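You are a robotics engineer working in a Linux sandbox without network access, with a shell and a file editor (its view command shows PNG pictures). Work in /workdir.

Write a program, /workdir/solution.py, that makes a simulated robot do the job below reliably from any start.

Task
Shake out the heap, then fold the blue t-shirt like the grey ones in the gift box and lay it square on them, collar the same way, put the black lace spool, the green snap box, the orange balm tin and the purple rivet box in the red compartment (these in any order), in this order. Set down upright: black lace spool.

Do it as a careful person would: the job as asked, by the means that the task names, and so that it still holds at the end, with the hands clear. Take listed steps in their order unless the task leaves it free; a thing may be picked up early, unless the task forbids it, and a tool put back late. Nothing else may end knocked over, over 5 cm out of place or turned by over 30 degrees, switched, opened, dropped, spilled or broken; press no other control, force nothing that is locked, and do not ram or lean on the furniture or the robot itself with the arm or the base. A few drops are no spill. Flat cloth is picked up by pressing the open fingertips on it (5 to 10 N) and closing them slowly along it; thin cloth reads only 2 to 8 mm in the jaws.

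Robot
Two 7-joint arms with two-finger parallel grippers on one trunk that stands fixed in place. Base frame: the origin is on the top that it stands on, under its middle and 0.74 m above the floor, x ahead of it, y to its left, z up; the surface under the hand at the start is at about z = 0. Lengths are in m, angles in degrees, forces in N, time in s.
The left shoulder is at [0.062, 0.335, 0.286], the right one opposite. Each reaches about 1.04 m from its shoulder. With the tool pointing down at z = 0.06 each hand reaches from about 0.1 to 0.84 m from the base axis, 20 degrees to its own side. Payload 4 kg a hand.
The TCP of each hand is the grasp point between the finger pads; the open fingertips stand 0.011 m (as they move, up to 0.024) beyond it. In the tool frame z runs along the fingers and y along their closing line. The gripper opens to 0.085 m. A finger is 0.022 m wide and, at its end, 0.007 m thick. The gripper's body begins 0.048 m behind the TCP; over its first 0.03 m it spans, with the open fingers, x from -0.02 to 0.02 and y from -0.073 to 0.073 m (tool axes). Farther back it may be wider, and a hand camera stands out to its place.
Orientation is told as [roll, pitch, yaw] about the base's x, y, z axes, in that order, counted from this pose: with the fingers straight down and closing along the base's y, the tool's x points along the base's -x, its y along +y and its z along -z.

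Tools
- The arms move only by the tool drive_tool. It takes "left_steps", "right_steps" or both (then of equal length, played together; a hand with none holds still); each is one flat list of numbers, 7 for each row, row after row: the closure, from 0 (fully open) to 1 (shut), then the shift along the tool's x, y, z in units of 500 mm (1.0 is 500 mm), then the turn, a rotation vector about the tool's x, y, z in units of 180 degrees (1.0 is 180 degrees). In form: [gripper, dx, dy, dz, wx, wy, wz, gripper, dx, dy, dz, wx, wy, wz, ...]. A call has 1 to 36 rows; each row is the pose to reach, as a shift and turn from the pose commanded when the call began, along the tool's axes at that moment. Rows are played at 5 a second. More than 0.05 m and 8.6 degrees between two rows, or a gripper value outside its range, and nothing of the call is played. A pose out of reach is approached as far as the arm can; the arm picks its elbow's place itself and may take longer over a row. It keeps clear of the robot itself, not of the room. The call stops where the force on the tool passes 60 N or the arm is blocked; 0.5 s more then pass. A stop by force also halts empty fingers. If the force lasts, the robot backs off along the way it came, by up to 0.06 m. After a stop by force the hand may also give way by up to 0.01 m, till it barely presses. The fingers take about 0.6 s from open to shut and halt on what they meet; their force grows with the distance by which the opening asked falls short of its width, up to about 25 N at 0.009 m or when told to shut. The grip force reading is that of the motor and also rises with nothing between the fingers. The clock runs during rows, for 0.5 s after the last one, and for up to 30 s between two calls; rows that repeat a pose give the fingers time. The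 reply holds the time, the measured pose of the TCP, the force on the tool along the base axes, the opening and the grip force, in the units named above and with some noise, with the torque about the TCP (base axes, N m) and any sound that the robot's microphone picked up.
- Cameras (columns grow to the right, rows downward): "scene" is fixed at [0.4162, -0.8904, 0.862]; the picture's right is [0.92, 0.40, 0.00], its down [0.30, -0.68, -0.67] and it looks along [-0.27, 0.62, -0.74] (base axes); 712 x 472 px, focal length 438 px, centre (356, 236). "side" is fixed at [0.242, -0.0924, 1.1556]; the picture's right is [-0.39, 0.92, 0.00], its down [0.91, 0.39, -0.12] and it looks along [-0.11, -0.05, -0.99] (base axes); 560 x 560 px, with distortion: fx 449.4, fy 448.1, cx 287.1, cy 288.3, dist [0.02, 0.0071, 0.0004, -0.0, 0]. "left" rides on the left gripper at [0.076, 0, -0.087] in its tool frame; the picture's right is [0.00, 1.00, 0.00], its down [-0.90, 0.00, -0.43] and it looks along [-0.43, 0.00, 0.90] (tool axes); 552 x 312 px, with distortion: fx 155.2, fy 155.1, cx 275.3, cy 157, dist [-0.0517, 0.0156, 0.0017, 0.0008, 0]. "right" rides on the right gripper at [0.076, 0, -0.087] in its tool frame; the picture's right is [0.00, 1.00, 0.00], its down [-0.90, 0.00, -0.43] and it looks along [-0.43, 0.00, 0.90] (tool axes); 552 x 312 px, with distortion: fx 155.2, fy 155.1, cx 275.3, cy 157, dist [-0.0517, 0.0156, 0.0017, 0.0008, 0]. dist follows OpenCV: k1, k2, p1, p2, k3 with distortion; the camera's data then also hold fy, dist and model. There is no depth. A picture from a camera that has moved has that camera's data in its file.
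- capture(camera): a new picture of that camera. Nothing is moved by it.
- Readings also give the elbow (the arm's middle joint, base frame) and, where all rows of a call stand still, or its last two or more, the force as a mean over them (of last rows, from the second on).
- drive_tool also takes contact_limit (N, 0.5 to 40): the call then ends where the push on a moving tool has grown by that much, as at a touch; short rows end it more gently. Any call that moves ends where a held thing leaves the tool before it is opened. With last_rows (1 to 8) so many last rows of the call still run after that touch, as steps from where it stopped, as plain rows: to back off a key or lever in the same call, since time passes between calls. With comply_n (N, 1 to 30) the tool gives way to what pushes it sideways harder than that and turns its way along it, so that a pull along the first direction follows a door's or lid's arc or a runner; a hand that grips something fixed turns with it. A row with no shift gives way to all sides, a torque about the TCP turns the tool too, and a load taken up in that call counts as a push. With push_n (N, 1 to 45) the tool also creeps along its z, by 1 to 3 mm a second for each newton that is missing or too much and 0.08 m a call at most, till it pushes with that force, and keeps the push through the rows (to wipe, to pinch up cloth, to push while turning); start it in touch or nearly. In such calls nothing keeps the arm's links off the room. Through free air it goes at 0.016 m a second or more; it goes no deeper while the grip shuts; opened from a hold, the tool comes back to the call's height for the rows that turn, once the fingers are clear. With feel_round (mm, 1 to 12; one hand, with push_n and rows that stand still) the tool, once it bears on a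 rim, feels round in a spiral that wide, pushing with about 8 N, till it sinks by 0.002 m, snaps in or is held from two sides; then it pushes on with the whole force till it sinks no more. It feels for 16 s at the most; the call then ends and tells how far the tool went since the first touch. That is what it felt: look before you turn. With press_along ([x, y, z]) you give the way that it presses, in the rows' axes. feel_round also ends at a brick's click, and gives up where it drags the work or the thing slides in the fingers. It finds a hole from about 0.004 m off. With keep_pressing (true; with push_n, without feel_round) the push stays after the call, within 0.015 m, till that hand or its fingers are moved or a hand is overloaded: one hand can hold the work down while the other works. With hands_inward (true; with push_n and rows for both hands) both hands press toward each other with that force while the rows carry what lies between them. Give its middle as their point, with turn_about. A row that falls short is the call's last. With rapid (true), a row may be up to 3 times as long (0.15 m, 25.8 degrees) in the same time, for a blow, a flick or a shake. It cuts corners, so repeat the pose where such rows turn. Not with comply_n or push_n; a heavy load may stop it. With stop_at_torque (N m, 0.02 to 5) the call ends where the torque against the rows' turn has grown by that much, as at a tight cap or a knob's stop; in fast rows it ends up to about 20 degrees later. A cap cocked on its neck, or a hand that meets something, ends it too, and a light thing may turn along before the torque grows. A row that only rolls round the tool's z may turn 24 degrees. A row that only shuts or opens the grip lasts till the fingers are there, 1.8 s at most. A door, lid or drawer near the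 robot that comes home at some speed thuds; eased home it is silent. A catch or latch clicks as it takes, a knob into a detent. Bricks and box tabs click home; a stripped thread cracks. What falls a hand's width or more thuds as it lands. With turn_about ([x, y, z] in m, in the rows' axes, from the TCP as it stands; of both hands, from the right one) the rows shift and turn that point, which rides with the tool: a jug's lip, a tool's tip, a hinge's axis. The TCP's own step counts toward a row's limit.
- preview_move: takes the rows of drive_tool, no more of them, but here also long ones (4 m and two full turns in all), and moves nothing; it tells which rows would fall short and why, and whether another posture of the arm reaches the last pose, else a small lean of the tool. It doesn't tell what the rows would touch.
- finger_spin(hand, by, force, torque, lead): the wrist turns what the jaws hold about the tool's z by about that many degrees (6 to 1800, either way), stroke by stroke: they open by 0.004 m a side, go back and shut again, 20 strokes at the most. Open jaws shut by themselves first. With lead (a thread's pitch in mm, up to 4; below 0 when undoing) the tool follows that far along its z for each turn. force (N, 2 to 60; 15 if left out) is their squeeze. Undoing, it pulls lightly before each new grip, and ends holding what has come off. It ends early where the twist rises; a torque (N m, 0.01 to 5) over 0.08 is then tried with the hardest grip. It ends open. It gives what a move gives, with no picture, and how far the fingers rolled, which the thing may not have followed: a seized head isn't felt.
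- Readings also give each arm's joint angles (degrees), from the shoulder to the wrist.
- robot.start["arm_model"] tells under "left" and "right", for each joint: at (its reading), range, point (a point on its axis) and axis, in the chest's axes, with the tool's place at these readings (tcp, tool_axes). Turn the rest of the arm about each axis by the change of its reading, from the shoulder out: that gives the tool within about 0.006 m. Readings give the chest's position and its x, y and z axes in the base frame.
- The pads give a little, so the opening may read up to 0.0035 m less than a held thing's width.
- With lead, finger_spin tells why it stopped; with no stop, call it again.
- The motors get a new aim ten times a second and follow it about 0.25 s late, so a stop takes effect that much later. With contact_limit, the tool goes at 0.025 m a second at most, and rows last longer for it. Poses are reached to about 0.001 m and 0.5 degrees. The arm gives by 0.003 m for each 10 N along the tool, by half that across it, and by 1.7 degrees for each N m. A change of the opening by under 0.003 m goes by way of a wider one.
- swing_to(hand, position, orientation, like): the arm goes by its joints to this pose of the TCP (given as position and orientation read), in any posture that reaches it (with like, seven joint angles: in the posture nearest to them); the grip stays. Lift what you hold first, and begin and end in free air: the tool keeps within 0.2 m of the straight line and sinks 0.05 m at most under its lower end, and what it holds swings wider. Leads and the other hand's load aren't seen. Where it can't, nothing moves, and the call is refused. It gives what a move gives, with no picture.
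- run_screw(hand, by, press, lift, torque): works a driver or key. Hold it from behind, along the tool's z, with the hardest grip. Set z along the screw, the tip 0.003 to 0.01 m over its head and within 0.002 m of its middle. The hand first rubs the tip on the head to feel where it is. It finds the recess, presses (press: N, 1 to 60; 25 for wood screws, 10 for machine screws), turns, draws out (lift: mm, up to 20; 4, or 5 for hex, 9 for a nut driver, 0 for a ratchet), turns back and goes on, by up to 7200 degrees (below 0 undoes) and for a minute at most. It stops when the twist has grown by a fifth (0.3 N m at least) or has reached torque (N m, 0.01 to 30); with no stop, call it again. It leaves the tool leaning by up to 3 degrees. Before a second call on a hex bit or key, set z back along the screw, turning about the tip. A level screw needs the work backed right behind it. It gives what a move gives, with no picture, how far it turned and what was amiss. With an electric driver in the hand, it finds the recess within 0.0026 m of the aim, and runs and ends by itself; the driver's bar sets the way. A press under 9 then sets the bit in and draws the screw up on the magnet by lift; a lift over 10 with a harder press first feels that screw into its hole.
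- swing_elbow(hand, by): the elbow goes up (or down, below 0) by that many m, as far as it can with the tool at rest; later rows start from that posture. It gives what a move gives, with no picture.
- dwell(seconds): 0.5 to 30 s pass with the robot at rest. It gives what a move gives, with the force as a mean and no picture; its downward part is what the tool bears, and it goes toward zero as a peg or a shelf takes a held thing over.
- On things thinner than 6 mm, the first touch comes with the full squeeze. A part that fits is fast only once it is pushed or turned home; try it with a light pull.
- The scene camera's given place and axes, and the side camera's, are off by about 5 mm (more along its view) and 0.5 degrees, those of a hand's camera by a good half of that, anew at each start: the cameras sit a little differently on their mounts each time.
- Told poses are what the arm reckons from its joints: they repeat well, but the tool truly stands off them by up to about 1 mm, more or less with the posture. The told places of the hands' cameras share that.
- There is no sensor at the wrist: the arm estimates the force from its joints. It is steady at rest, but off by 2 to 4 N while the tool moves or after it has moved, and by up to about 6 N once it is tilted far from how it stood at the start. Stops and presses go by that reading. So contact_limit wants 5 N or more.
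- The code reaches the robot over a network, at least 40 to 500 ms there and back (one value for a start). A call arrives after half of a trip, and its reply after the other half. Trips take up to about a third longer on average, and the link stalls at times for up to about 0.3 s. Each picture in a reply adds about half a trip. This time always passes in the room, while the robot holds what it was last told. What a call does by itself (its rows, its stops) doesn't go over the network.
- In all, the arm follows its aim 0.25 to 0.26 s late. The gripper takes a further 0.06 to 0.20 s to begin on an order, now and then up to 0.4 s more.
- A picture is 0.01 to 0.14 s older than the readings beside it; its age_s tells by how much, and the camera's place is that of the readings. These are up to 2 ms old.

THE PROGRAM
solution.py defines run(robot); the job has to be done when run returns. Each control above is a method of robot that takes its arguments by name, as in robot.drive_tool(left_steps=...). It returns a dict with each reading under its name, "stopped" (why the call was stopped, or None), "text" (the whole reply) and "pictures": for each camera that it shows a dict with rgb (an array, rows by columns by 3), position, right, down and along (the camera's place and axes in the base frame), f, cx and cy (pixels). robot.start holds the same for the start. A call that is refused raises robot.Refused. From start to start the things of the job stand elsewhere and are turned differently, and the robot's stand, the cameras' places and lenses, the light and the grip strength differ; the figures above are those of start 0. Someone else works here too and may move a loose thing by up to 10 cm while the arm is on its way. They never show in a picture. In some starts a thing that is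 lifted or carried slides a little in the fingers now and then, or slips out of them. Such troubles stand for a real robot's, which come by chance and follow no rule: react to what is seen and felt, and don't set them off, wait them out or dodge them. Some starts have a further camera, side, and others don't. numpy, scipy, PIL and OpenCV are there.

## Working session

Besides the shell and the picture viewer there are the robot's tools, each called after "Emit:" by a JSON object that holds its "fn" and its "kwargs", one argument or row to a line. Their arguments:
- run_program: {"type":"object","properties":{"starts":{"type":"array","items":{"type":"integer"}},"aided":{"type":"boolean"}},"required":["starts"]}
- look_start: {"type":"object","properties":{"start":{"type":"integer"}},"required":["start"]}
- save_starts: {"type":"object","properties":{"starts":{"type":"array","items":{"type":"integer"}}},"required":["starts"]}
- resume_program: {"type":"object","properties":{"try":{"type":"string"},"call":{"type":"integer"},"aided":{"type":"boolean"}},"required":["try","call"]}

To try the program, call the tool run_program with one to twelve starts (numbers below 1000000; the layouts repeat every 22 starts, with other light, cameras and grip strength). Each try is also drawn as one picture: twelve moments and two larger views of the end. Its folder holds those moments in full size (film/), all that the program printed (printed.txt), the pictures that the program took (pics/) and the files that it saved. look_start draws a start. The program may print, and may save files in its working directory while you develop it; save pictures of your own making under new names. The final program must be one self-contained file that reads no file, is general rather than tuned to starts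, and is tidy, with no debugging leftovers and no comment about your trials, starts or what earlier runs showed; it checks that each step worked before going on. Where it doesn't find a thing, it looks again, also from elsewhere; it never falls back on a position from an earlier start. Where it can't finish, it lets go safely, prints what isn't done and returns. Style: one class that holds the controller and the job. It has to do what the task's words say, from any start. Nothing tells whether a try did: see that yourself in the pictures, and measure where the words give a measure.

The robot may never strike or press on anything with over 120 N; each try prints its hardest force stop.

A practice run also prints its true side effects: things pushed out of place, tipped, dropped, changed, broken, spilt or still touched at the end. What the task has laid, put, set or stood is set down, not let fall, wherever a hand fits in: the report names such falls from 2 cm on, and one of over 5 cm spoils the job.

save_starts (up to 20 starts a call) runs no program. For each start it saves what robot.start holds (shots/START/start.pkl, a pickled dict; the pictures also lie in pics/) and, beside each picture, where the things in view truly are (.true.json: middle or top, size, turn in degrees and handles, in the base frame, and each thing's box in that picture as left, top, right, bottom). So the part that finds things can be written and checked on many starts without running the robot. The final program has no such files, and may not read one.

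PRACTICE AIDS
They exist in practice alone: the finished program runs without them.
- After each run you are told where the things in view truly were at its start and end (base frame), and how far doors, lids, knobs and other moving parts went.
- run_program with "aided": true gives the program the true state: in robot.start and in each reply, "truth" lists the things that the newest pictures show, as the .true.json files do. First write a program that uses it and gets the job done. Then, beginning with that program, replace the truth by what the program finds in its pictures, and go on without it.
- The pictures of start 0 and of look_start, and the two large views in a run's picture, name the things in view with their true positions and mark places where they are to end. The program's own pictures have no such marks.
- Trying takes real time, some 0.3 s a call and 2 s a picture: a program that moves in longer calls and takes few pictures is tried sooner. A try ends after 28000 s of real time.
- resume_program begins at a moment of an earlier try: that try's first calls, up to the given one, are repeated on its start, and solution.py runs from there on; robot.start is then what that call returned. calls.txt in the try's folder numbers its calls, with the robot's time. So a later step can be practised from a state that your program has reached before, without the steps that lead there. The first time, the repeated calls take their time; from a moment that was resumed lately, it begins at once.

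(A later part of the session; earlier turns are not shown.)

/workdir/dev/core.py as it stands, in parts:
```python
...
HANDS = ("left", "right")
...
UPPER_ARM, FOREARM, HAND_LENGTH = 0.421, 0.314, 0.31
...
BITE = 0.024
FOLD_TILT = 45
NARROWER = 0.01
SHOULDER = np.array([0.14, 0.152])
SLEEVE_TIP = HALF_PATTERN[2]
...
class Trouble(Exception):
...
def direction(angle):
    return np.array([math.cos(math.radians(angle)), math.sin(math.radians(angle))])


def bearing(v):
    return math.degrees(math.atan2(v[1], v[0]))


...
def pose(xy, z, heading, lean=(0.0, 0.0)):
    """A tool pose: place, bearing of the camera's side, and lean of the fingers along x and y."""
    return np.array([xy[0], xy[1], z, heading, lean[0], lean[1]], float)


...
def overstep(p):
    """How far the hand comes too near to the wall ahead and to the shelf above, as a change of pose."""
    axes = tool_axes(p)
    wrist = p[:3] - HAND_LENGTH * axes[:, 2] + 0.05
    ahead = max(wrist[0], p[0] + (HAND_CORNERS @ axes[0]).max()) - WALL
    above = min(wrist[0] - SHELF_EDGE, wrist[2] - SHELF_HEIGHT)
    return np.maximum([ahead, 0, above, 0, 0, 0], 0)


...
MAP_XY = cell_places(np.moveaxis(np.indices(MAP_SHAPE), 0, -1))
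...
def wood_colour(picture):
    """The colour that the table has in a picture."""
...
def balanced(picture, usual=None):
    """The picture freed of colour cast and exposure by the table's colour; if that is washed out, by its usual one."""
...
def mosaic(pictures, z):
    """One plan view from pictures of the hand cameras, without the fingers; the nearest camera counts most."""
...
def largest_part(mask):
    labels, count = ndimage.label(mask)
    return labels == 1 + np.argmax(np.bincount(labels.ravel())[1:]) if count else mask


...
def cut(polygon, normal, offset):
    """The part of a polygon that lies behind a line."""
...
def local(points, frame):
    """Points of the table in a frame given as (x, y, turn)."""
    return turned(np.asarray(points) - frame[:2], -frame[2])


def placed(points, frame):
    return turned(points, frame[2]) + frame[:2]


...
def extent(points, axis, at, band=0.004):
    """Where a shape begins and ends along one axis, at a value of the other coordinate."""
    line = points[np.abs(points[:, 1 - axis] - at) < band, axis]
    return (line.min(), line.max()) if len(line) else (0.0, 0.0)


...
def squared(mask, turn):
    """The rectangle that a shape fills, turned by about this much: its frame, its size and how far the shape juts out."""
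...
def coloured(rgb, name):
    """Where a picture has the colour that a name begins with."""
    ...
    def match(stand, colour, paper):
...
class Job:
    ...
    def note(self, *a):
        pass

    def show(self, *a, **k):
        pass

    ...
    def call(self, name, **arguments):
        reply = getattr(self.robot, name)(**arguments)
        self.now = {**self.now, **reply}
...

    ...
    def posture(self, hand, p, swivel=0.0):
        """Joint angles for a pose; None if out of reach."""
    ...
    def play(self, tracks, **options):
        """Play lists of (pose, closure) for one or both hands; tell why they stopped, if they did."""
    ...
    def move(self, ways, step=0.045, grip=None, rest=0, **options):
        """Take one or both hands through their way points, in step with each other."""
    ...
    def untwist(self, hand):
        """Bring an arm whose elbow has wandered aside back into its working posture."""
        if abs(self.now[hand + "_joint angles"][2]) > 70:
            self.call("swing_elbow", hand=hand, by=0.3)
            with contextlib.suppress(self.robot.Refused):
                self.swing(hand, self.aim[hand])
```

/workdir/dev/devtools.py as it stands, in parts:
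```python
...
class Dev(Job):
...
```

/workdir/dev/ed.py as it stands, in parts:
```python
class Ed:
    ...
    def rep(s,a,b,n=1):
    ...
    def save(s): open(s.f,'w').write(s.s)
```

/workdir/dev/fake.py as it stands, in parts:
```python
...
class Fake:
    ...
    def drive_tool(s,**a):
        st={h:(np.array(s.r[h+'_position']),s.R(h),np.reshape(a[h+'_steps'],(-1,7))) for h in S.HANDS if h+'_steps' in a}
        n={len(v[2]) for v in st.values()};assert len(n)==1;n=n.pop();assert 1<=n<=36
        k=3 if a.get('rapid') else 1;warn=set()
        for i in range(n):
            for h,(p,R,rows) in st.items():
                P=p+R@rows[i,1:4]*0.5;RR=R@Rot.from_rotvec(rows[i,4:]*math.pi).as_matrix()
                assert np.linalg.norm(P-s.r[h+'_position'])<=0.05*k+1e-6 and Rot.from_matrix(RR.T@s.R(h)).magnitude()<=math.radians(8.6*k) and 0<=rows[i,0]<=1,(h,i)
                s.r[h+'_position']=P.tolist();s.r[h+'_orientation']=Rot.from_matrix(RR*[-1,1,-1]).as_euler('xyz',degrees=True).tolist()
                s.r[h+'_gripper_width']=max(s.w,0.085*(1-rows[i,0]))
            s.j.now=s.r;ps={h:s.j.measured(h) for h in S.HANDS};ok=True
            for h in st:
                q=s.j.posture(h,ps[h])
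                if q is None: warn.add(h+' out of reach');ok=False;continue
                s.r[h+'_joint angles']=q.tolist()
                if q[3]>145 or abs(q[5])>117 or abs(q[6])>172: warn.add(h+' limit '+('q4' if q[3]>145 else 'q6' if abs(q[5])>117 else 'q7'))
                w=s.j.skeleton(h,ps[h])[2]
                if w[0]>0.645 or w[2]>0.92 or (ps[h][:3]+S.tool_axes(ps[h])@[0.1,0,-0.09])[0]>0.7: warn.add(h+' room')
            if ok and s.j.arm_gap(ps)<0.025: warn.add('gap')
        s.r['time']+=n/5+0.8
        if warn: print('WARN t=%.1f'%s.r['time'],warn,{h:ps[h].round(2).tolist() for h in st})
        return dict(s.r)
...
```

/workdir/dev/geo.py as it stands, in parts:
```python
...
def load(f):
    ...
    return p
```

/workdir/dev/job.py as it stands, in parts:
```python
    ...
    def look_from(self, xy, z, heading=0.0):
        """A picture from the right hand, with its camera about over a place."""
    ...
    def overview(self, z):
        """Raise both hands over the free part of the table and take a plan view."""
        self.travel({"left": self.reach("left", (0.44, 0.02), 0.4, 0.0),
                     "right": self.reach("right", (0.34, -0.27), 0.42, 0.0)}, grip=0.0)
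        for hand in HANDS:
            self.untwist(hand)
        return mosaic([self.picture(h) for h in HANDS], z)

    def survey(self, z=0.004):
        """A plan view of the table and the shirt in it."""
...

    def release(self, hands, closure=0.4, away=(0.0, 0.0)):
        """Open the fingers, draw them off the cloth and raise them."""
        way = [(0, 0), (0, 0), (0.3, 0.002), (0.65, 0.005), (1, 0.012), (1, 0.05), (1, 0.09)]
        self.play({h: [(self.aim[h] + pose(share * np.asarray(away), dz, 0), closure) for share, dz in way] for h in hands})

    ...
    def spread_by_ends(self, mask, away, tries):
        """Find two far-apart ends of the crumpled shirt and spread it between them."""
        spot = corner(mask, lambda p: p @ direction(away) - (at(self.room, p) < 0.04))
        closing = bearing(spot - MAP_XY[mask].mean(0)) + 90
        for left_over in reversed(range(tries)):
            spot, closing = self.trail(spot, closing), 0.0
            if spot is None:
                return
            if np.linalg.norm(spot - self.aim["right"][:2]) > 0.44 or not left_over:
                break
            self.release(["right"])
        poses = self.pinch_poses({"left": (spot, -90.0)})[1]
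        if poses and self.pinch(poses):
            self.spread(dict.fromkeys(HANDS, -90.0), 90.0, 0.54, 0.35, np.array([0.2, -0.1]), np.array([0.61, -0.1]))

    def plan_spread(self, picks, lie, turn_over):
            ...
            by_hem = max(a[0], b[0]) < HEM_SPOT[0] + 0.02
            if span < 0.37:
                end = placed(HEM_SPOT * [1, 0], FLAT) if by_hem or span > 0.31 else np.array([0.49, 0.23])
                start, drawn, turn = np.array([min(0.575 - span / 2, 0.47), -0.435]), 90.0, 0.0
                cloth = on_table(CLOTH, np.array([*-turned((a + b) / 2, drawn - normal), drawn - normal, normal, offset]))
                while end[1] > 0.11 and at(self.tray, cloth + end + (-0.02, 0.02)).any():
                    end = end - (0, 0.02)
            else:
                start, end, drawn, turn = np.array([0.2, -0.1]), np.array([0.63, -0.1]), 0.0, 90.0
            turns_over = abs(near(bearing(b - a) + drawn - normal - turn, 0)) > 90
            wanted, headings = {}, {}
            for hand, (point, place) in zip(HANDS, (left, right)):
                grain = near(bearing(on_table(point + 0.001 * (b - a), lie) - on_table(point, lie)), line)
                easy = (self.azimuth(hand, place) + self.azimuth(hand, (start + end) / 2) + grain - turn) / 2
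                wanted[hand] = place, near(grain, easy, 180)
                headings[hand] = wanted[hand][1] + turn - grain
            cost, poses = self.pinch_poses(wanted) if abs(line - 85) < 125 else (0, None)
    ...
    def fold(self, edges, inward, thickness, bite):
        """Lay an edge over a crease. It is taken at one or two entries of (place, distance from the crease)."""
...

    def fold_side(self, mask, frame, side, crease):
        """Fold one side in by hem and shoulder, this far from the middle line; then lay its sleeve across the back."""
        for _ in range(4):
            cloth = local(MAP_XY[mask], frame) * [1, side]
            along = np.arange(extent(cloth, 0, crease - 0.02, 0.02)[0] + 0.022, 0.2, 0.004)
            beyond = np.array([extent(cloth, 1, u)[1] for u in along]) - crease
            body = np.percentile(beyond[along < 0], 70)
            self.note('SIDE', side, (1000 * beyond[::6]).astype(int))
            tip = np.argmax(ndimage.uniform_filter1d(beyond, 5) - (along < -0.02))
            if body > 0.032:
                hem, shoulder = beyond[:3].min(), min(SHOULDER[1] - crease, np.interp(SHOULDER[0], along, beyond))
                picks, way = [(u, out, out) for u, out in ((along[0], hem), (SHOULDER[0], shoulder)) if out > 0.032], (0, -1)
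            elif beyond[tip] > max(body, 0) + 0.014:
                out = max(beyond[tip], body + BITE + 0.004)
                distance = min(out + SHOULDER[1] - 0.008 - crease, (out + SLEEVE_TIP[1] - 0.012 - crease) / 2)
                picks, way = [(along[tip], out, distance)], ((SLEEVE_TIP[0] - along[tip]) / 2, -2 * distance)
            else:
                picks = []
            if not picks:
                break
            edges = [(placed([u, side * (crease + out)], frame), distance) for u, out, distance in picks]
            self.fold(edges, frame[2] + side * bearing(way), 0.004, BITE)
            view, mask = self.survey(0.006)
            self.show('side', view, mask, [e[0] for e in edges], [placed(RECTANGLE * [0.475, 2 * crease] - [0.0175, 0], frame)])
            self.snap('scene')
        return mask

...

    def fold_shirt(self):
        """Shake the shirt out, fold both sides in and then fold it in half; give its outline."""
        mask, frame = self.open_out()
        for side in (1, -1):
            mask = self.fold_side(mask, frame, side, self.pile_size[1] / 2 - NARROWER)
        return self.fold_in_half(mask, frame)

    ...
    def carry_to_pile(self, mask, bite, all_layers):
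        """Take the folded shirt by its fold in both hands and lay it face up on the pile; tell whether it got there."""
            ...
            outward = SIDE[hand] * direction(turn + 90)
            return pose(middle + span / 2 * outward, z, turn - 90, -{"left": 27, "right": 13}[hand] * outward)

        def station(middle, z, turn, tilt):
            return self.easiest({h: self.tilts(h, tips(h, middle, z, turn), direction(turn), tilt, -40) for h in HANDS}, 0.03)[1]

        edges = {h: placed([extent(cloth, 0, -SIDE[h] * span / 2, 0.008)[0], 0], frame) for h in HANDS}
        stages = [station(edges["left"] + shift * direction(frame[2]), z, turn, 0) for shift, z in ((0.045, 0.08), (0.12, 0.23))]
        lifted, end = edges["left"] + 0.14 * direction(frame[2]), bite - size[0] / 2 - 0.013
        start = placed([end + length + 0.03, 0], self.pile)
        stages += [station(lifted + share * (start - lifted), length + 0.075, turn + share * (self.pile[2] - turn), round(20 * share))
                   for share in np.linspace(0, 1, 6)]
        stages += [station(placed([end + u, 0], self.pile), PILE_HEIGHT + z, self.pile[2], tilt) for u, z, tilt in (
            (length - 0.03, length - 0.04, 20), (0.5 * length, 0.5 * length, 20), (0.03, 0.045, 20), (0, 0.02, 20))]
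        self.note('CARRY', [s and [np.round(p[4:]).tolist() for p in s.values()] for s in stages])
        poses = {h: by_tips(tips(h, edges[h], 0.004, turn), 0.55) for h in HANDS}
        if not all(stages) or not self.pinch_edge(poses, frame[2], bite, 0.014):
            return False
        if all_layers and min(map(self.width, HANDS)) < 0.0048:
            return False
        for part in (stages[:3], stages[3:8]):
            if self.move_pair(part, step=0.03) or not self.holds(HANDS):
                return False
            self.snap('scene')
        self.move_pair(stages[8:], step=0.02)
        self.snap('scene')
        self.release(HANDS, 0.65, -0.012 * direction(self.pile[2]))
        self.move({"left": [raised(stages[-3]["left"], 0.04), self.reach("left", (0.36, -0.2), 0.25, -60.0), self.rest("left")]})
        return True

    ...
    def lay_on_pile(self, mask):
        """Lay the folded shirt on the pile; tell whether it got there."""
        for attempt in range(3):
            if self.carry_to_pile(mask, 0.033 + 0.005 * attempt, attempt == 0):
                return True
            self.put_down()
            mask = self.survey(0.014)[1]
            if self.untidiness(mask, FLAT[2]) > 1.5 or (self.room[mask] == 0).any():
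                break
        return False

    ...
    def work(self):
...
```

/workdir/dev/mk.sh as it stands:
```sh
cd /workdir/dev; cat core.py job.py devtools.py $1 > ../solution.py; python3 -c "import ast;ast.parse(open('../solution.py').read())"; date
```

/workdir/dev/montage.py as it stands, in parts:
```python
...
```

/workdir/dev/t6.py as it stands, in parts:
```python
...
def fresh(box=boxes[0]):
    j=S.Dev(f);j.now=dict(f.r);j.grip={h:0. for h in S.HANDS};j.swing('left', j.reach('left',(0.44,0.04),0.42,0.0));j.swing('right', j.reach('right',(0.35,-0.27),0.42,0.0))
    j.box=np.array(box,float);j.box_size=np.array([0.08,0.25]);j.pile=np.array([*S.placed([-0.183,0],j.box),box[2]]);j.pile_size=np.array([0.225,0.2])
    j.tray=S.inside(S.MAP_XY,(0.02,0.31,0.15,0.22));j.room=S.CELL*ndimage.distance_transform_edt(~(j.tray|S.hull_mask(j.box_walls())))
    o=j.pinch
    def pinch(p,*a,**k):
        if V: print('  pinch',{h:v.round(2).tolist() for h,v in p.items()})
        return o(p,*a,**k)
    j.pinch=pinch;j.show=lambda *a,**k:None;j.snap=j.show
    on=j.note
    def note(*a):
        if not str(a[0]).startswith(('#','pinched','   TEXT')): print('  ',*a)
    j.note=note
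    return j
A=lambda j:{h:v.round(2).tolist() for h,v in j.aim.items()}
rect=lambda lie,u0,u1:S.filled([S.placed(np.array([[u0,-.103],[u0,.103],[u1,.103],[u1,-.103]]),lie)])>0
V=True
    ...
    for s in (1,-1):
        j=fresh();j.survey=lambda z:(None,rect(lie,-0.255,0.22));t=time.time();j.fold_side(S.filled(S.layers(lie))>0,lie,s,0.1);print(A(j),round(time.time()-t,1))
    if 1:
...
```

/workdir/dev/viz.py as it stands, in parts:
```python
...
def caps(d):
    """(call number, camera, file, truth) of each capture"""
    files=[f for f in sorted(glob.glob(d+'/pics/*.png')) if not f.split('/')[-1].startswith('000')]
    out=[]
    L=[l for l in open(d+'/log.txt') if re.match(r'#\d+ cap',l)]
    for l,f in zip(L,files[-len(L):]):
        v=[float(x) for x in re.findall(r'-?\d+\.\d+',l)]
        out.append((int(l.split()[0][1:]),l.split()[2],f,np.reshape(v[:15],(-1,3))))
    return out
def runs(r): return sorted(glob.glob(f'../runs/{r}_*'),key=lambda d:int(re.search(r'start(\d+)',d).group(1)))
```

```bash
cd /workdir; grep -h -B1 -A2 ' swing ' runs/009_*/log.txt runs/010_*/log.txt | grep -v '^#[1-5] \|^--\|cap' | sed -E 's/ F\[[^]]*\]//g; s/ [gw][0-9.-]+//g; s/\/[0-9]+ //; s/0\.([0-9]{2})[0-9]*/.\1/g' | cut -c1-170 | head -32; grep -h 'r \[0.3[34][0-9]* -0.2[67][0-9]* 0.4[12]' runs/010_start34/log.txt | sed -E 's/.*q(\[[^]]*\]).*q(\[[^]]*\]).*/\1\2/' | cut -c1-60 | tr '\n' ' '
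```

```text
VARIANT .02 .01
VARIANT .02 .01
VARIANT .02 .01
#80 drive t=239.6 | l [.43 .02 .39] [0 0 0] q[72 36 74 59 -36 106 -13] | r [.34 -.26 .41] [0 0 0] q[-8 -3 -19 89 -1 94 -11] 
#81 swing t=242.5 | l [.43 .02 .39] [0 0 0] q[48 25 16 58 -7 98 -34] 
   TEXT left hand out of reach, approached as far as the arm can: row 1
#82 swing t=244.1 | l [.44 .01 .39] [0 0 0] q[39 25 1 57 0 98 -39] 
VARIANT .02 .01
VARIANT .02 .01
VARIANT .02 .01
#93 drive t=276.5 | l [.44 .02 .39] [0 0 0] q[73 37 78 59 -38 107 -11] | r [.34 -.27 .41] [0 -1 0] q[22 -4 9 90 1 94 -13] 
#94 swing t=279.0 | l [.44 .02 .39] [0 0 0] q[55 26 31 59 -13 98 -29] 
   TEXT left hand out of reach, approached as far as the arm can: row 1
#95 swing t=281.2 | l [.44 .02 .40] [0 0 0] q[39 25 1 57 0 98 -39] 
VARIANT .02 .01
#79 drive t=249.7 | l [.44 .01 .39] [0 0 0] q[72 38 77 58 -38 108 -12] | r [.34 -.26 .41] [0 -1 0] q[-1 -3 -12 89 0 94 -12] 
#80 swing t=252.3 | l [.44 .01 .39] [0 -1 0] q[52 26 25 57 -11 99 -31] 
   TEXT left hand out of reach, approached as far as the arm can: row 1
#81 swing t=254.3 | l [.43 .02 0.4] [0 0 0] q[39 25 0 57 0 98 -39] 
VARIANT .02 .01
#111 drive t=340.5 | l [.43 .01 .39] [0 0 0] q[74 40 84 59 -43 110 -9] | r [.33 -.27 .41] [0 0 0] q[-28 -3 -36 89 -2 94 -8] 
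#112 swing t=343.2 | l [.43 .01 .39] [0 0 0] q[54 26 27 58 -12 98 -30] 
   TEXT left hand out of reach, approached as far as the arm can: row 1
#113 swing t=345.2 | l [.44 .02 .40] [0 0 0] q[39 25 0 57 0 98 -39] 
#144 drive t=412.8 | l [.43 .01 .39] [0 0 0] q[42 25 4 57 -1 97 -38] | r [.34 -.26 .41] [0 0 0] q[-82 10 -106 88 10 95 -23] 
#145 swing t=413.7 | r [.34 -.26 .41] [0 0 0] q[-82 10 -105 88 9 95 -23] 
   TEXT right hand out of reach, approached as far as the arm can: row 1
#146 swing t=419.2 | r [.33 -.26 .42] [0 0 0] q[8 -4 -3 89 0 94 -12] 
VARIANT .02 .01
VARIANT .02 .01
VARIANT .02 .01
#79 drive t=249.6 | l [.43 .01 .39] [0 0 0] q[73 38 80 59 -40 109 -10] | r [.33 -.27 .41] [0 0 0] q[-56 -5 -60 88 -4 95 -4] 
[39 26 0 56 0 98 -40][11 -4 0 90 0 94 -12] [39 25 0 57 0 98 -39][12 -4 -1 90 0 94 -12] [40 25 1 58 0 97 -39][6 -4 -6 90 0 94 -11] [43 25 7 59 -3 96 -37][14 -4 3 90 0 94 -12] [45 25 11 58 -5 98 -36][25 -4 12 90 1 94 -13] [41 26 4 57 -2 98 -38][41 -5 26 91 2 94 -15] [67 32 59 58 -28 103 -19][43 -6 28 91 2 94 -15] [67 32 60 59 -28 103 -18][106 -22 64 91 20 99 -40] [66 30 54 59 -25 101 -21][91 -14 61 91 13 95 -29] [50 25 21 58 -9 98 -33][82 -10 58 90 9 95 -24] [52 26 24 58 -11 98 -31][50 -6 33 91 3 94 -16] 
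```

```bash
cd /workdir/dev; cat ed.py; cat > t40.py <<'E'
import sys
from viz import *
from scipy import ndimage
def sides(mask,frame,size):
    c=C.local(C.MAP_XY[mask],frame)
    e=np.array([C.extent(c,1,u,0.002) for u in np.linspace(-0.46,0.46,47)*size[0]])*[-1,1]
    f=-np.array([C.extent(c,0,v,0.002)[0] for v in np.linspace(-0.4,0.4,41)*size[1]])
    m=np.median(e,0)
    return m.sum(),*(e.max(0)-m),f.max()-np.median(f)
for r in sys.argv[1].split(','):
  for d in runs(r):
    cs=caps(d);lines=open(d+'/log.txt').read().split('\n');usual=C.wood_colour(load([c for c in cs if c[1]=='right'][0][2]))
    for f in sorted(glob.glob(d+'/v*pile.jpg')):
        n=int(f.split('/')[-1][1:4]);p=load([c for c in cs if c[0]==n][0][2]);p['opening']=0.085
        k=[j for j,l in enumerate(lines) if l.startswith(f'#{n} ')][0]
        view=C.mosaic([C.balanced(p,usual)],C.PILE_HEIGHT+0.018)
        mask=ndimage.binary_fill_holes(C.largest_part(ndimage.binary_opening(C.coloured(view,'blue'))))
        fr,size,jut=C.squared(mask,0.)
        print(r,d[-2:],n,'size',(size*1000).round(),'jut',round(jut*1000),'turn',fr[2],'median w, juts',(1000*np.array(sides(mask,fr,size))).round(),'fill',round(mask.sum()*C.CELL**2/np.prod(cv2.minAreaRect(C.MAP_XY[mask].astype(np.float32))[1]),2),[l for l in lines[k:] if l.startswith('PILE')][0].split('edges')[1])
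E
python3 t40.py 010
```

```text
class Ed:
    def __init__(s,f): s.f=f;s.s=open(f).read()
    def rep(s,a,b,n=1):
        assert s.s.count(a)==n,(s.s.count(a),a);s.s=s.s.replace(a,b);return s
    def cut(s,a,b,new=''):
        assert s.s.count(a)==1,(s.s.count(a),a);i=s.s.index(a);j=s.s.index(b,i) if b else len(s.s);s.s=s.s[:i]+new+s.s[j:];return s
    def save(s): open(s.f,'w').write(s.s)
010 34 155 size [243. 219.] jut 10 turn -2.0 median w, juts [213.  11.   9.   2.] fill 0.89  0.009 collar 0.002
010 35 179 size [237. 218.] jut 7 turn -2.5 median w, juts [215.   6.   9.   2.] fill 0.9  0.012 collar 0.023
010 35 345 size [241. 228.] jut 6 turn 1.5 median w, juts [224.   4.   9.   4.] fill 0.9  0.014 collar 0.001
010 36 165 size [234. 215.] jut 9 turn 2.5 median w, juts [209.  13.   6.   2.] fill 0.88  0.022 collar 0.027
010 36 348 size [232. 223.] jut 9 turn -3.0 median w, juts [215.  13.  10.   5.] fill 0.86  0.017 collar 0.006
010 37 154 size [229. 197.] jut 9 turn 1.5 median w, juts [192.   8.  12.   3.] fill 0.88  0.008 collar 0.004
010 38 188 size [236. 232.] jut 10 turn -1.5 median w, juts [222.   9.  16.   4.] fill 0.87  0.019 collar 0.034
010 38 379 size [238. 210.] jut 11 turn -2.0 median w, juts [205.   9.  11.   2.] fill 0.87  0.011 collar 0.014
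010 39 148 size [239. 220.] jut 12 turn 2.5 median w, juts [219.   5.   8.   6.] fill 0.88  0.018 collar 0.021
010 40 138 size [255. 198.] jut 7 turn 2.5 median w, juts [194.   9.   5.   5.] fill 0.9  0.018 collar 0.003
010 41 172 size [234. 213.] jut 8 turn 0.0 median w, juts [214.   4.   6.   4.] fill 0.89  0.005 collar 0.009
010 42 161 size [241. 235.] jut 12 turn 0.0 median w, juts [226.   6.  18.   0.] fill 0.87  0.018 collar 0.019
010 42 343 size [222. 223.] jut 9 turn -1.5 median w, juts [216.   7.  14.   2.] fill 0.88  0.014 collar 0.005
010 43 163 size [239. 212.] jut 7 turn -1.5 median w, juts [210.   5.   8.   2.] fill 0.9  0.007 collar 0.003
010 44 219 size [247. 217.] jut 7 turn 4.5 median w, juts [214.   9.   4.   9.] fill 0.9  0.018 collar 0.02
010 45 151 size [238. 211.] jut 10 turn 1.5 median w, juts [207.  12.   9.   4.] fill 0.88  0.014 collar 0.0
```

```bash
cd /workdir/dev; cat > t41.py <<'E'
import sys
from viz import *
num=lambda s:[float(x) for x in re.findall(r'-?\d+\.\d+',s)]
for d in runs(sys.argv[1]):
    lines=open(d+'/log.txt').read().split('\n');s='';T=None
    for j,l in enumerate(lines):
        if re.match(r'#\d+ cap',l) and len(num(l))>=15: T=np.reshape(num(l)[:15],(-1,3));top=num(l)[-1];op=num(l)[-2]
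        mm=lambda fr:(1000*C.local(T[:,:2],np.array(fr))).round().astype(int)
        if l.startswith('MIDDLE'): fr=num(l);m=mm(fr);s=f'{d[-2:]} flat open {op} hem {m[:2].tolist()} slv {m[2:4].tolist()} neck {m[4].tolist()}'
        if l.startswith('FOLDED'): s+=f' fold neck {mm(num(l)[:3])[4].tolist()} top {top}'
        if l.startswith('CARRY'): s+=' '+[x for x in lines[j:] if x.startswith('pinched')][0][8:].replace('0.00','')
        if l.startswith('PILE'): print(s.replace(', ',','),'collar',num(l)[-1])
E
python3 t41.py 010; python3 sheet.py 010 'flat' 6 0.55 0.14 0.72 -0.42 0.14
```

```text
34 flat open 0.92 hem [[-238,-161],[-232,163]] slv [[114,254],[139,-165]] neck [215,-5] fold neck [119,-7] top 0.041 [8,76] collar 0.002
35 flat open 0.92 hem [[-236,-161],[-259,152]] slv [[92,242],[100,-237]] neck [211,-2] fold neck [113,2] top 0.045 [77,77] collar 0.023
35 flat open 0.88 hem [[-262,-154],[-217,155]] slv [[135,143],[111,-262]] neck [209,-3] fold neck [118,4] top 0.048 [47,84] [77,77] collar 0.001
36 flat open 0.95 hem [[-238,-173],[-242,156]] slv [[130,244],[111,-214]] neck [213,-12] fold neck [110,-31] top 0.042 [81,81] collar 0.027
36 flat open 0.89 hem [[-249,-180],[-230,160]] slv [[83,195],[83,-211]] neck [210,-12] fold neck [109,-31] top 0.037 [76,81] collar 0.006
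37 flat open 0.89 hem [[-250,-165],[-235,161]] slv [[102,190],[90,-185]] neck [216,3] fold neck [115,5] top 0.045 [59,88] collar 0.004
38 flat open 0.92 hem [[-247,-179],[-245,159]] slv [[102,164],[97,-179]] neck [209,0] fold neck [104,1] top 0.032 [48,88] collar 0.034
38 flat open 0.88 hem [[-243,-158],[-232,168]] slv [[128,178],[139,-187]] neck [212,3] fold neck [116,7] top 0.041 [72,75] collar 0.014
39 flat open 0.9 hem [[-244,-159],[-264,149]] slv [[104,262],[150,-150]] neck [213,2] fold neck [112,7] top 0.042 [77,84] collar 0.021
40 flat open 0.86 hem [[-265,-157],[-229,162]] slv [[143,181],[120,-149]] neck [212,2] fold neck [124,0] top 0.043 [71,8] collar 0.003
41 flat open 0.93 hem [[-259,-147],[-237,166]] slv [[112,256],[109,-259]] neck [211,3] fold neck [109,-1] top 0.047 [69,81] collar 0.009
42 flat open 0.86 hem [[-236,-146],[-255,164]] slv [[124,173],[142,-130]] neck [212,2] fold neck [119,4] top 0.042 [76,87] collar 0.019
42 flat open 0.81 hem [[-203,-166],[-229,157]] slv [[147,202],[69,-159]] neck [211,0] fold neck [109,-1] top 0.05 [76,81] collar 0.005
43 flat open 0.93 hem [[-264,-161],[-241,163]] slv [[115,191],[112,-267]] neck [212,-5] fold neck [118,-1] top 0.032 [51,68] collar 0.003
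44 flat open 0.87 hem [[-260,-160],[-209,146]] slv [[162,134],[122,-203]] neck [212,-18] fold neck [115,-14] top 0.044 [73,81] collar 0.02
45 flat open 0.9 hem [[-250,-181],[-230,162]] slv [[89,166],[86,-184]] neck [212,-6] fold neck [117,-5] top 0.038 [73,77] collar 0.0
16
```

View /workdir/dev/m1.png

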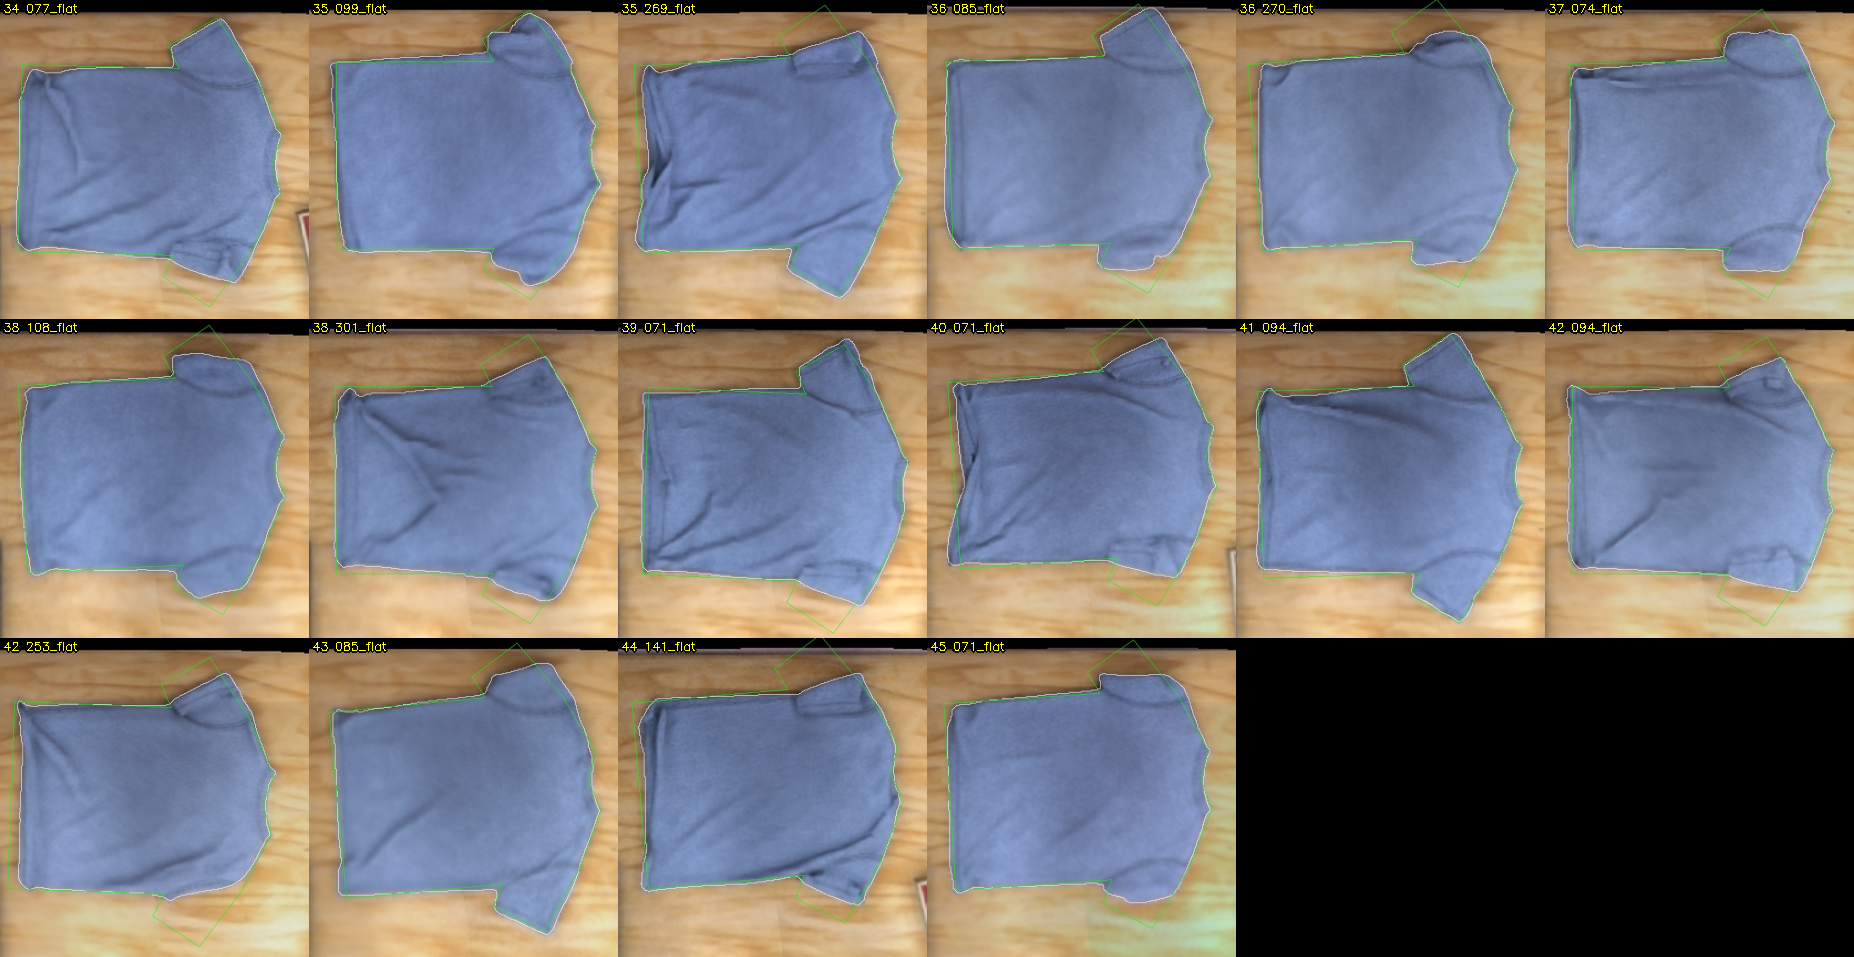

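```bash
cd /workdir/dev; cat > p7.py <<'E'
from ed import Ed
c=Ed('core.py')
c.rep("NARROWER = 0.01\nSHOULDER = np.array([0.14, 0.152])","NARROWER = 0.005\nTAPER = 0.036\nSHOULDER = np.array([0.14, 0.158])")
c.rep("wrist = p[:3] - HAND_LENGTH * axes[:, 2] + 0.05\n","wrist = p[:3] - HAND_LENGTH * axes[:, 2] + [0.075, 0, 0.05]\n")
c.cut("        if abs(self.now[hand + \"_joint angles\"][2]) > 70:","            self.call(\"swing_elbow\"",'''        wanted = self.posture(hand, self.aim[hand])
        if wanted is not None and np.abs(wanted - self.now[hand + "_joint angles"])[:3].max() > 35:
''')
c.save()
j=Ed('job.py')
j.rep('''        self.play({h: [(self.aim[h] + pose(share * np.asarray(away), dz, 0), closure) for share, dz in way] for h in hands})''',
'''        self.move({h: [self.aim[h] + pose(share * np.asarray(away), dz, 0) for share, dz in way] for h in hands}, grip=closure)''')
j.rep("np.array([0.61, -0.1])","np.array([0.59, -0.1])").rep("np.array([0.63, -0.1])","np.array([0.6, -0.1])")
j.cut("    def fold_side(","    def fold_shirt(",'''    def fold_side(self, mask, frame, side):
        """Fold one side in by hem and shoulder, further at the hem; then lay its sleeve across the back."""
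        def crease(u):
            return self.pile_size[1] / 2 - NARROWER - TAPER * (SHOULDER[0] - u)

        for _ in range(4):
            cloth = local(MAP_XY[mask], frame) * [1, side]
            along = np.arange(extent(cloth, 0, 0.07, 0.02)[0] + 0.022, 0.2, 0.004)
            beyond = np.array([extent(cloth, 1, u)[1] for u in along]) - crease(along)
            body, flap = np.percentile(beyond[along < 0], 70), SHOULDER[1] - crease(SHOULDER[0])
            self.note('SIDE', side, (1000 * beyond[::6]).astype(int))
            tip = np.argmax(ndimage.uniform_filter1d(beyond, 5) - (along < -0.02))
            if body > 0.032:
                hem, shoulder = beyond[:3].min(), min(flap, np.interp(SHOULDER[0], along, beyond))
                picks, way = [(u, out, out) for u, out in ((along[0], hem), (SHOULDER[0], shoulder)) if out > 0.032], (0, -1)
            elif beyond[tip] > max(body, 0) + 0.014:
                out = max(beyond[tip], body + BITE + 0.004)
                distance = min(out + flap - 0.008, (out + SLEEVE_TIP[1] - 0.012 - crease(along[tip])) / 2)
                picks, way = [(along[tip], out, distance)], ((SLEEVE_TIP[0] - along[tip]) / 2, -2 * distance)
            else:
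                picks = []
            if not picks:
                break
            edges = [(placed([u, side * (crease(u) + out)], frame), distance) for u, out, distance in picks]
            self.fold(edges, frame[2] + side * bearing(way), 0.004, BITE)
            view, mask = self.survey(0.006)
            self.show('side', view, mask, [e[0] for e in edges], [placed([(u, s * crease(u)) for u, s in ((-0.255, 1), (0.22, 1), (0.22, -1), (-0.255, -1))], frame)])
        return mask

    def fold_in_half(self, mask, frame):
        """Lay the hem just short of the shoulders; a little askew, as the halves splay the other way when lifted."""
        for _ in range(3):
            cloth = local(MAP_XY[mask], frame)
            hem, collar = cloth[:, 0].min(), cloth[:, 0].max()
            if collar - hem < 0.38:
                break
            edges = []
            for side, short, border in zip((-1, 1), (0.009, 0.013), extent(cloth, 1, hem + 0.03, 0.01)):
                u = extent(cloth, 0, border - side * 0.015, 0.008)[0]
                edges.append((placed([u, border - side * 0.017], frame), (collar - short - u) / 2))
            self.fold(edges, frame[2] + ASKEW, 0.008, BITE + 0.003)
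            view, mask = self.survey(0.014)
            self.show('half', view, mask, [e[0] for e in edges])
        return mask

''')
j.rep("self.fold_side(mask, frame, side, self.pile_size[1] / 2 - NARROWER)","self.fold_side(mask, frame, side)")
j.rep("< 0.0048","< 0.0056")
j.rep('''        for attempt in range(3):
            if self.carry_to_pile(''','''        for hand in HANDS:
            self.untwist(hand)
        for attempt in range(3):
            if self.carry_to_pile(''')
j.save()
Ed('core.py').rep("TAPER = 0.036\n","TAPER = 0.036\nASKEW = 1.8\n").save()
E
python3 p7.py; cat > e9.py <<'E'

def run(robot):
    import traceback
    j=Dev(robot); j.attempts=10; j.limits=(0.8,3.0)
    try: j.work()
    except Exception: j.note('ERROR',traceback.format_exc())
    j.look_from(j.box[:2]-(0.08,0),0.25); j.note('TRUTH',j.now.get('truth'))
E
sh mk.sh e9.py; sed -i 's/,lie,s,0.1)/,lie,s)/; s/\[\[u0,-.103\],\[u0,.103\]/[[u0,-.098+.036*-u0],[u0,.098-.036*-u0]/; s/np.array(\[0.225,0.2\])/np.array([0.234,0.208])/' t6.py; python3 t6.py f 2>&1 | cut -c1-200 | grep -v SIDE | uniq; python3 t6.py c | cut -c1-200; cat t37.py | head -20
```

```text
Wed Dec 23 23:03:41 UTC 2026
[  0.43  -0.16 -90.     0.     1.  ]
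   4]
  pinch {'left': [0.59, 0.07, 0.02, -90.0, 0.0, 0.0], 'right': [0.58, -0.3, 0.02, 90.0, 0.0, 0.0]}
{'left': [0.41, 0.07, 0.13, -90.0, 45.0, 0.0], 'right': [0.45, -0.3, 0.13, 90.0, 25.0, 0.0]} 0.6
   2]
  pinch {'left': [0.27, 0.07, 0.02, -90.0, 0.0, 0.0], 'right': [0.28, -0.3, 0.03, 90.0, 0.0, -25.0]}
{'left': [0.45, 0.07, 0.13, -90.0, -30.0, 0.0], 'right': [0.41, -0.3, 0.13, 90.0, -40.0, 0.0]} 0.6
  pinch {'left': [0.36, 0.09, 0.02, -178.2, 0.1, -3.18], 'right': [0.5, 0.09, 0.02, 1.24, -19.9, -3.68]}
{'left': [0.37, -0.37, 0.14, -178.2, 0.47, -14.99], 'right': [0.52, -0.39, 0.13, 1.8, -1.41, 44.98]}
[  0.45  -0.18 -86.     0.     1.  ]
   3]
  pinch {'left': [0.6, 0.06, 0.02, -86.0, 0.0, 0.0], 'right': [0.61, -0.31, 0.02, -86.0, 0.7, -9.98]}
{'left': [0.41, 0.05, 0.13, -86.0, 44.89, 3.14], 'right': [0.48, -0.32, 0.13, -86.0, 29.93, 2.09]} 0.5
   8]
  pinch {'left': [0.27, 0.04, 0.02, -86.0, 0.0, 0.0], 'right': [0.31, -0.33, 0.02, -86.0, -1.4, 19.95]}
{'left': [0.45, 0.05, 0.13, -86.0, -29.93, -2.09], 'right': [0.44, -0.32, 0.13, -86.0, -29.93, -2.09]} 0.7
  pinch {'left': [0.36, 0.06, 0.02, -174.2, 0.32, -3.17], 'right': [0.5, 0.07, 0.02, 5.24, -19.6, -5.06]}
{'left': [0.41, -0.39, 0.14, -174.2, 2.02, -19.9], 'right': [0.55, -0.4, 0.13, 5.8, -4.55, 44.77]}
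[  0.41  -0.18 -94.     0.     1.  ]
   8]
  pinch {'left': [0.59, 0.04, 0.02, -94.0, 0.0, 0.0], 'right': [0.55, -0.33, 0.02, 86.0, 0.0, 0.0]}
{'left': [0.4, 0.05, 0.13, -94.0, 44.89, -3.14], 'right': [0.43, -0.32, 0.13, 86.0, 19.95, -1.4]} 0.8
   3]
  pinch {'left': [0.26, 0.06, 0.02, -94.0, 0.0, 0.0], 'right': [0.25, -0.31, 0.02, 86.0, -2.44, -34.91]}
{'left': [0.44, 0.05, 0.13, -94.0, -29.93, 2.09], 'right': [0.38, -0.32, 0.13, 86.0, -44.89, 3.14]} 0.9
  pinch {'left': [0.35, 0.07, 0.02, -182.2, -0.12, -3.18], 'right': [0.5, 0.06, 0.02, -2.76, -20.11, -2.28]}
{'left': [0.34, -0.38, 0.14, -182.2, -0.58, -14.99], 'right': [0.48, -0.41, 0.13, -2.2, 1.73, 44.97]}
WARN t=22.0 {'gap'} {'left': [0.2, -0.48, 0.18, -91.2, 4.62, -27.03], 'right': [0.2, -0.63, 0.18, -87.7, 19.65, 13.26]}
[ 0.5  -0.56  0.  ] [0, 0, 0, 0, 0] True 2.4
WARN t=49.4 {'gap'} {'left': [0.2, -0.48, 0.18, -91.2, 4.62, -27.03], 'right': [0.2, -0.63, 0.18, -87.7, 19.65, 13.26]}
[ 0.5  -0.56  0.  ] [0.03, 0.03, 6, 0, 0] True 2.5
WARN t=76.2 {'gap'} {'left': [0.2, -0.48, 0.18, -91.2, 4.62, -27.03], 'right': [0.2, -0.63, 0.18, -87.7, 19.65, 13.26]}
[ 0.5  -0.56  0.  ] [-0.03, -0.03, -6, 0, 0] True 2.8
[ 0.52 -0.58  5.  ] [0, 0, 0, 0, 0] True 2.0
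[ 0.52 -0.58  5.  ] [0.03, 0.03, 6, 0, 0] True 2.2
[ 0.52 -0.58  5.  ] [-0.03, -0.03, -6, 0, 0] True 2.4
WARN t=186.6 {'gap'} {'left': [0.19, -0.47, 0.18, -96.2, 2.25, -27.33], 'right': [0.17, -0.63, 0.18, -92.7, 20.73, 11.5]}
[ 0.48 -0.58 -5.  ] [0, 0, 0, 0, 0] True 2.2
WARN t=214.6 {'gap'} {'left': [0.19, -0.47, 0.18, -96.2, 2.25, -27.33], 'right': [0.17, -0.63, 0.18, -92.7, 20.73, 11.5]}
[ 0.48 -0.58 -5.  ] [0.03, 0.03, 6, 0, 0] True 2.0
WARN t=241.4 {'gap'} {'left': [0.19, -0.47, 0.18, -96.2, 2.25, -27.33], 'right': [0.17, -0.63, 0.18, -92.7, 20.73, 11.5]}
[ 0.48 -0.58 -5.  ] [-0.03, -0.03, -6, 0, 0] True 2.0
[ 0.48 -0.54  5.  ] [0, 0, 0, 0, 0] True 2.3
[ 0.48 -0.54  5.  ] [0.03, 0.03, 6, 0, 0] True 2.4
[ 0.48 -0.54  5.  ] [-0.03, -0.03, -6, 0, 0] True 2.3
WARN t=350.2 {'gap'} {'left': [0.23, -0.43, 0.18, -98.62, 11.43, -28.4], 'right': [0.21, -0.59, 0.18, -92.7, 20.73, 11.5]}
[ 0.52 -0.54 -5.  ] [0, 0, 0, 0, 0] True 2.3
WARN t=377.8 {'gap'} {'left': [0.23, -0.43, 0.18, -98.62, 11.43, -28.4], 'right': [0.21, -0.59, 0.18, -92.7, 20.73, 11.5]}
[ 0.52 -0.54 -5.  ] [0.03, 0.03, 6, 0, 0] True 2.3
WARN t=404.6 {'gap'} {'left': [0.23, -0.43, 0.18, -98.62, 11.43, -28.4], 'right': [0.21, -0.59, 0.18, -92.7, 20.73, 11.5]}
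[ 0.52 -0.54 -5.  ] [-0.03, -0.03, -6, 0, 0] True 2.3
import sys;sys.argv=['x','']
exec(open('t6.py').read())
for d in ([0,0,0],[0.025,-0.02,5],[-0.015,-0.02,-4]):
  lie=S.FLAT+[*d,0,0];print(lie)
  for s in (1,-1):
    j=fresh();sl=S.filled([S.placed(np.array([[.17,.05],[.097,.155],[.01,.1],[.03,.05]])*[1,s],lie)])>0
    Q=[rect(lie,-0.255,0.22)|sl,rect(lie,-0.255,0.22)]
    def sv(z): j.picture=lambda h:None;S.mosaic=lambda *a:None;j.overview(0);return None,Q.pop(0)
    j.survey=sv;orl=j.release
    def rl(h,*a): print('   rel',{k:j.aim[k].round(2).tolist() for k in h});orl(h,*a)
    j.release=rl;j.note=lambda *a:None;j.fold_side(S.filled(S.layers(lie))>0,lie,s,0.094)
for hl,hr in ((0,0),(-180,0),(0,-180)):
    j=fresh();j.swing('left',j.reach('left',(0.58,0.08),0.02,hl*0.8));j.swing('right',j.reach('right',(0.28,0.08),0.02,hr*0.5));j.jaws(S.HANDS,1.0)
    o=f.drive_tool
    def dt(**a): print(len(a['left_steps'])//7,end=' ');return o(**a)
    f.drive_tool=dt;print(j.spread({'left':hl,'right':hr},0.,0.304,0.457,np.array([0.423,-0.435]),np.array([0.43,0.077])));f.drive_tool=o
```

```bash
cd /workdir/dev; python3 - <<'E'
from ed import Ed
j=Ed('job.py')
j.rep("def release(self, hands, closure=0.4, away=(0.0, 0.0)):","def release(self, hands, closure=0.4, away=(0.0, 0.0), rise=0.09):")
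j.rep("(1, 0.012), (1, 0.05), (1, 0.09)]","(1, 0.012), (1, rise)]")
j.rep("self.release(HANDS, 0.65, -0.012 * direction(self.pile[2]))","self.release(HANDS, 0.65, -0.012 * direction(self.pile[2]), 0.055)")
j.rep("bite - size[0] / 2 - 0.013","bite - size[0] / 2 - 0.011")
j.save()
E
sh mk.sh e9.py; python3 t6.py c | cut -c1-200 | grep -c WARN; sed -i 's/,lie,s,0.094)/,lie,s)/' t37.py; python3 t37.py 2>&1 | cut -c1-170 | tail -22; python3 t6.py b 6 | cut -c1-170
```

```text
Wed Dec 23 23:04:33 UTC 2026
12
   rel {'left': [0.44, 0.05, 0.04, -85.0, 44.83, 3.92], 'right': [0.52, -0.31, 0.04, -85.0, 29.89, 2.61]}
  pinch {'right': [0.61, -0.27, 0.02, 95.41, 0.94, -9.96]}
   rel {'right': [0.43, -0.28, 0.04, 95.41, 14.93, 1.41]}
  pinch {'left': [0.27, 0.04, 0.02, -85.0, 0.0, 0.0], 'right': [0.32, -0.33, 0.02, -85.0, -1.31, 14.94]}
   rel {'left': [0.42, 0.05, 0.04, -85.0, -29.89, -2.61], 'right': [0.42, -0.32, 0.04, -85.0, -29.89, -2.61]}
  pinch {'right': [0.32, -0.29, 0.02, 94.62, 0.81, -9.97]}
   rel {'right': [0.5, -0.27, 0.04, 94.62, -14.95, -1.21]}
[  0.415  -0.18  -94.      0.      1.   ]
  pinch {'left': [0.59, 0.04, 0.02, -94.0, 0.0, 0.0], 'right': [0.56, -0.33, 0.02, 86.0, 0.0, 0.0]}
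   rel {'left': [0.44, 0.05, 0.04, -94.0, 44.89, -3.14], 'right': [0.46, -0.32, 0.04, 86.0, 19.95, -1.4]}
  pinch {'right': [0.55, -0.28, 0.02, 86.37, 0.0, 0.0]}
   rel {'right': [0.37, -0.27, 0.04, 86.37, 4.99, -0.32]}
  pinch {'left': [0.27, 0.06, 0.02, -94.0, 0.0, 0.0], 'right': [0.26, -0.31, 0.02, 86.0, -2.09, -29.93]}
   rel {'left': [0.42, 0.05, 0.04, -94.0, -29.93, 2.09], 'right': [0.36, -0.32, 0.04, 86.0, -44.89, 3.14]}
  pinch {'right': [0.26, -0.27, 0.02, 85.68, -1.51, -19.94]}
   rel {'right': [0.45, -0.28, 0.04, 85.68, -24.93, 1.89]}
17 1    span 0.31199999999999994 0.304 False
1 8 6 21 7 True
19 1    span 0.31199999999999994 0.304 False
2 8 6 21 7 True
17 1    span 0.31199999999999994 0.304 False
1 8 6 22 7 True
[ 0.27 -0.53 14.  ] 38.8
[  0.31  -0.61 -14.  ] 39.40000000000002
[ 0.32 -0.54 12.  ] 37.40000000000005
[ 0.28 -0.54  5.  ] 39.199999999999946
```

```bash
cd /workdir/dev; sed -i "s/if ok and s.j.arm_gap(ps)<0.025: warn.add('gap')/if ok and s.j.arm_gap(ps)<0.025: warn.add('gap%d:%d'%(i,1000*s.j.arm_gap(ps)))/" fake.py; python3 t6.py c | grep WARN | cut -c1-200 | awk 'NR%2==1'
```

```text
WARN t=21.8 {'gap5:22', 'gap4:21'} {'left': [0.21, -0.48, 0.14, -91.2, 4.62, -27.03], 'right': [0.2, -0.63, 0.14, -87.7, 19.65, 13.26]}
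WARN t=75.6 {'gap5:22', 'gap4:22'} {'left': [0.21, -0.48, 0.14, -91.2, 4.62, -27.03], 'right': [0.2, -0.63, 0.14, -87.7, 19.65, 13.26]}
WARN t=130.8 {'gap3:23', 'gap5:20', 'gap4:19'} {'left': [0.22, -0.52, 0.14, -86.67, 7.5, -36.53], 'right': [0.23, -0.68, 0.14, -82.7, 18.42, 14.93]}
WARN t=185.2 {'gap5:24', 'gap4:23'} {'left': [0.19, -0.47, 0.14, -96.2, 2.25, -27.33], 'right': [0.17, -0.63, 0.14, -92.7, 20.73, 11.5]}
WARN t=239.6 {'gap5:24', 'gap4:24'} {'left': [0.19, -0.47, 0.14, -96.2, 2.25, -27.33], 'right': [0.17, -0.63, 0.14, -92.7, 20.73, 11.5]}
WARN t=375.0 {'gap5:23', 'gap4:23'} {'left': [0.23, -0.43, 0.14, -98.62, 11.43, -28.4], 'right': [0.21, -0.59, 0.14, -92.7, 20.73, 11.5]}
```

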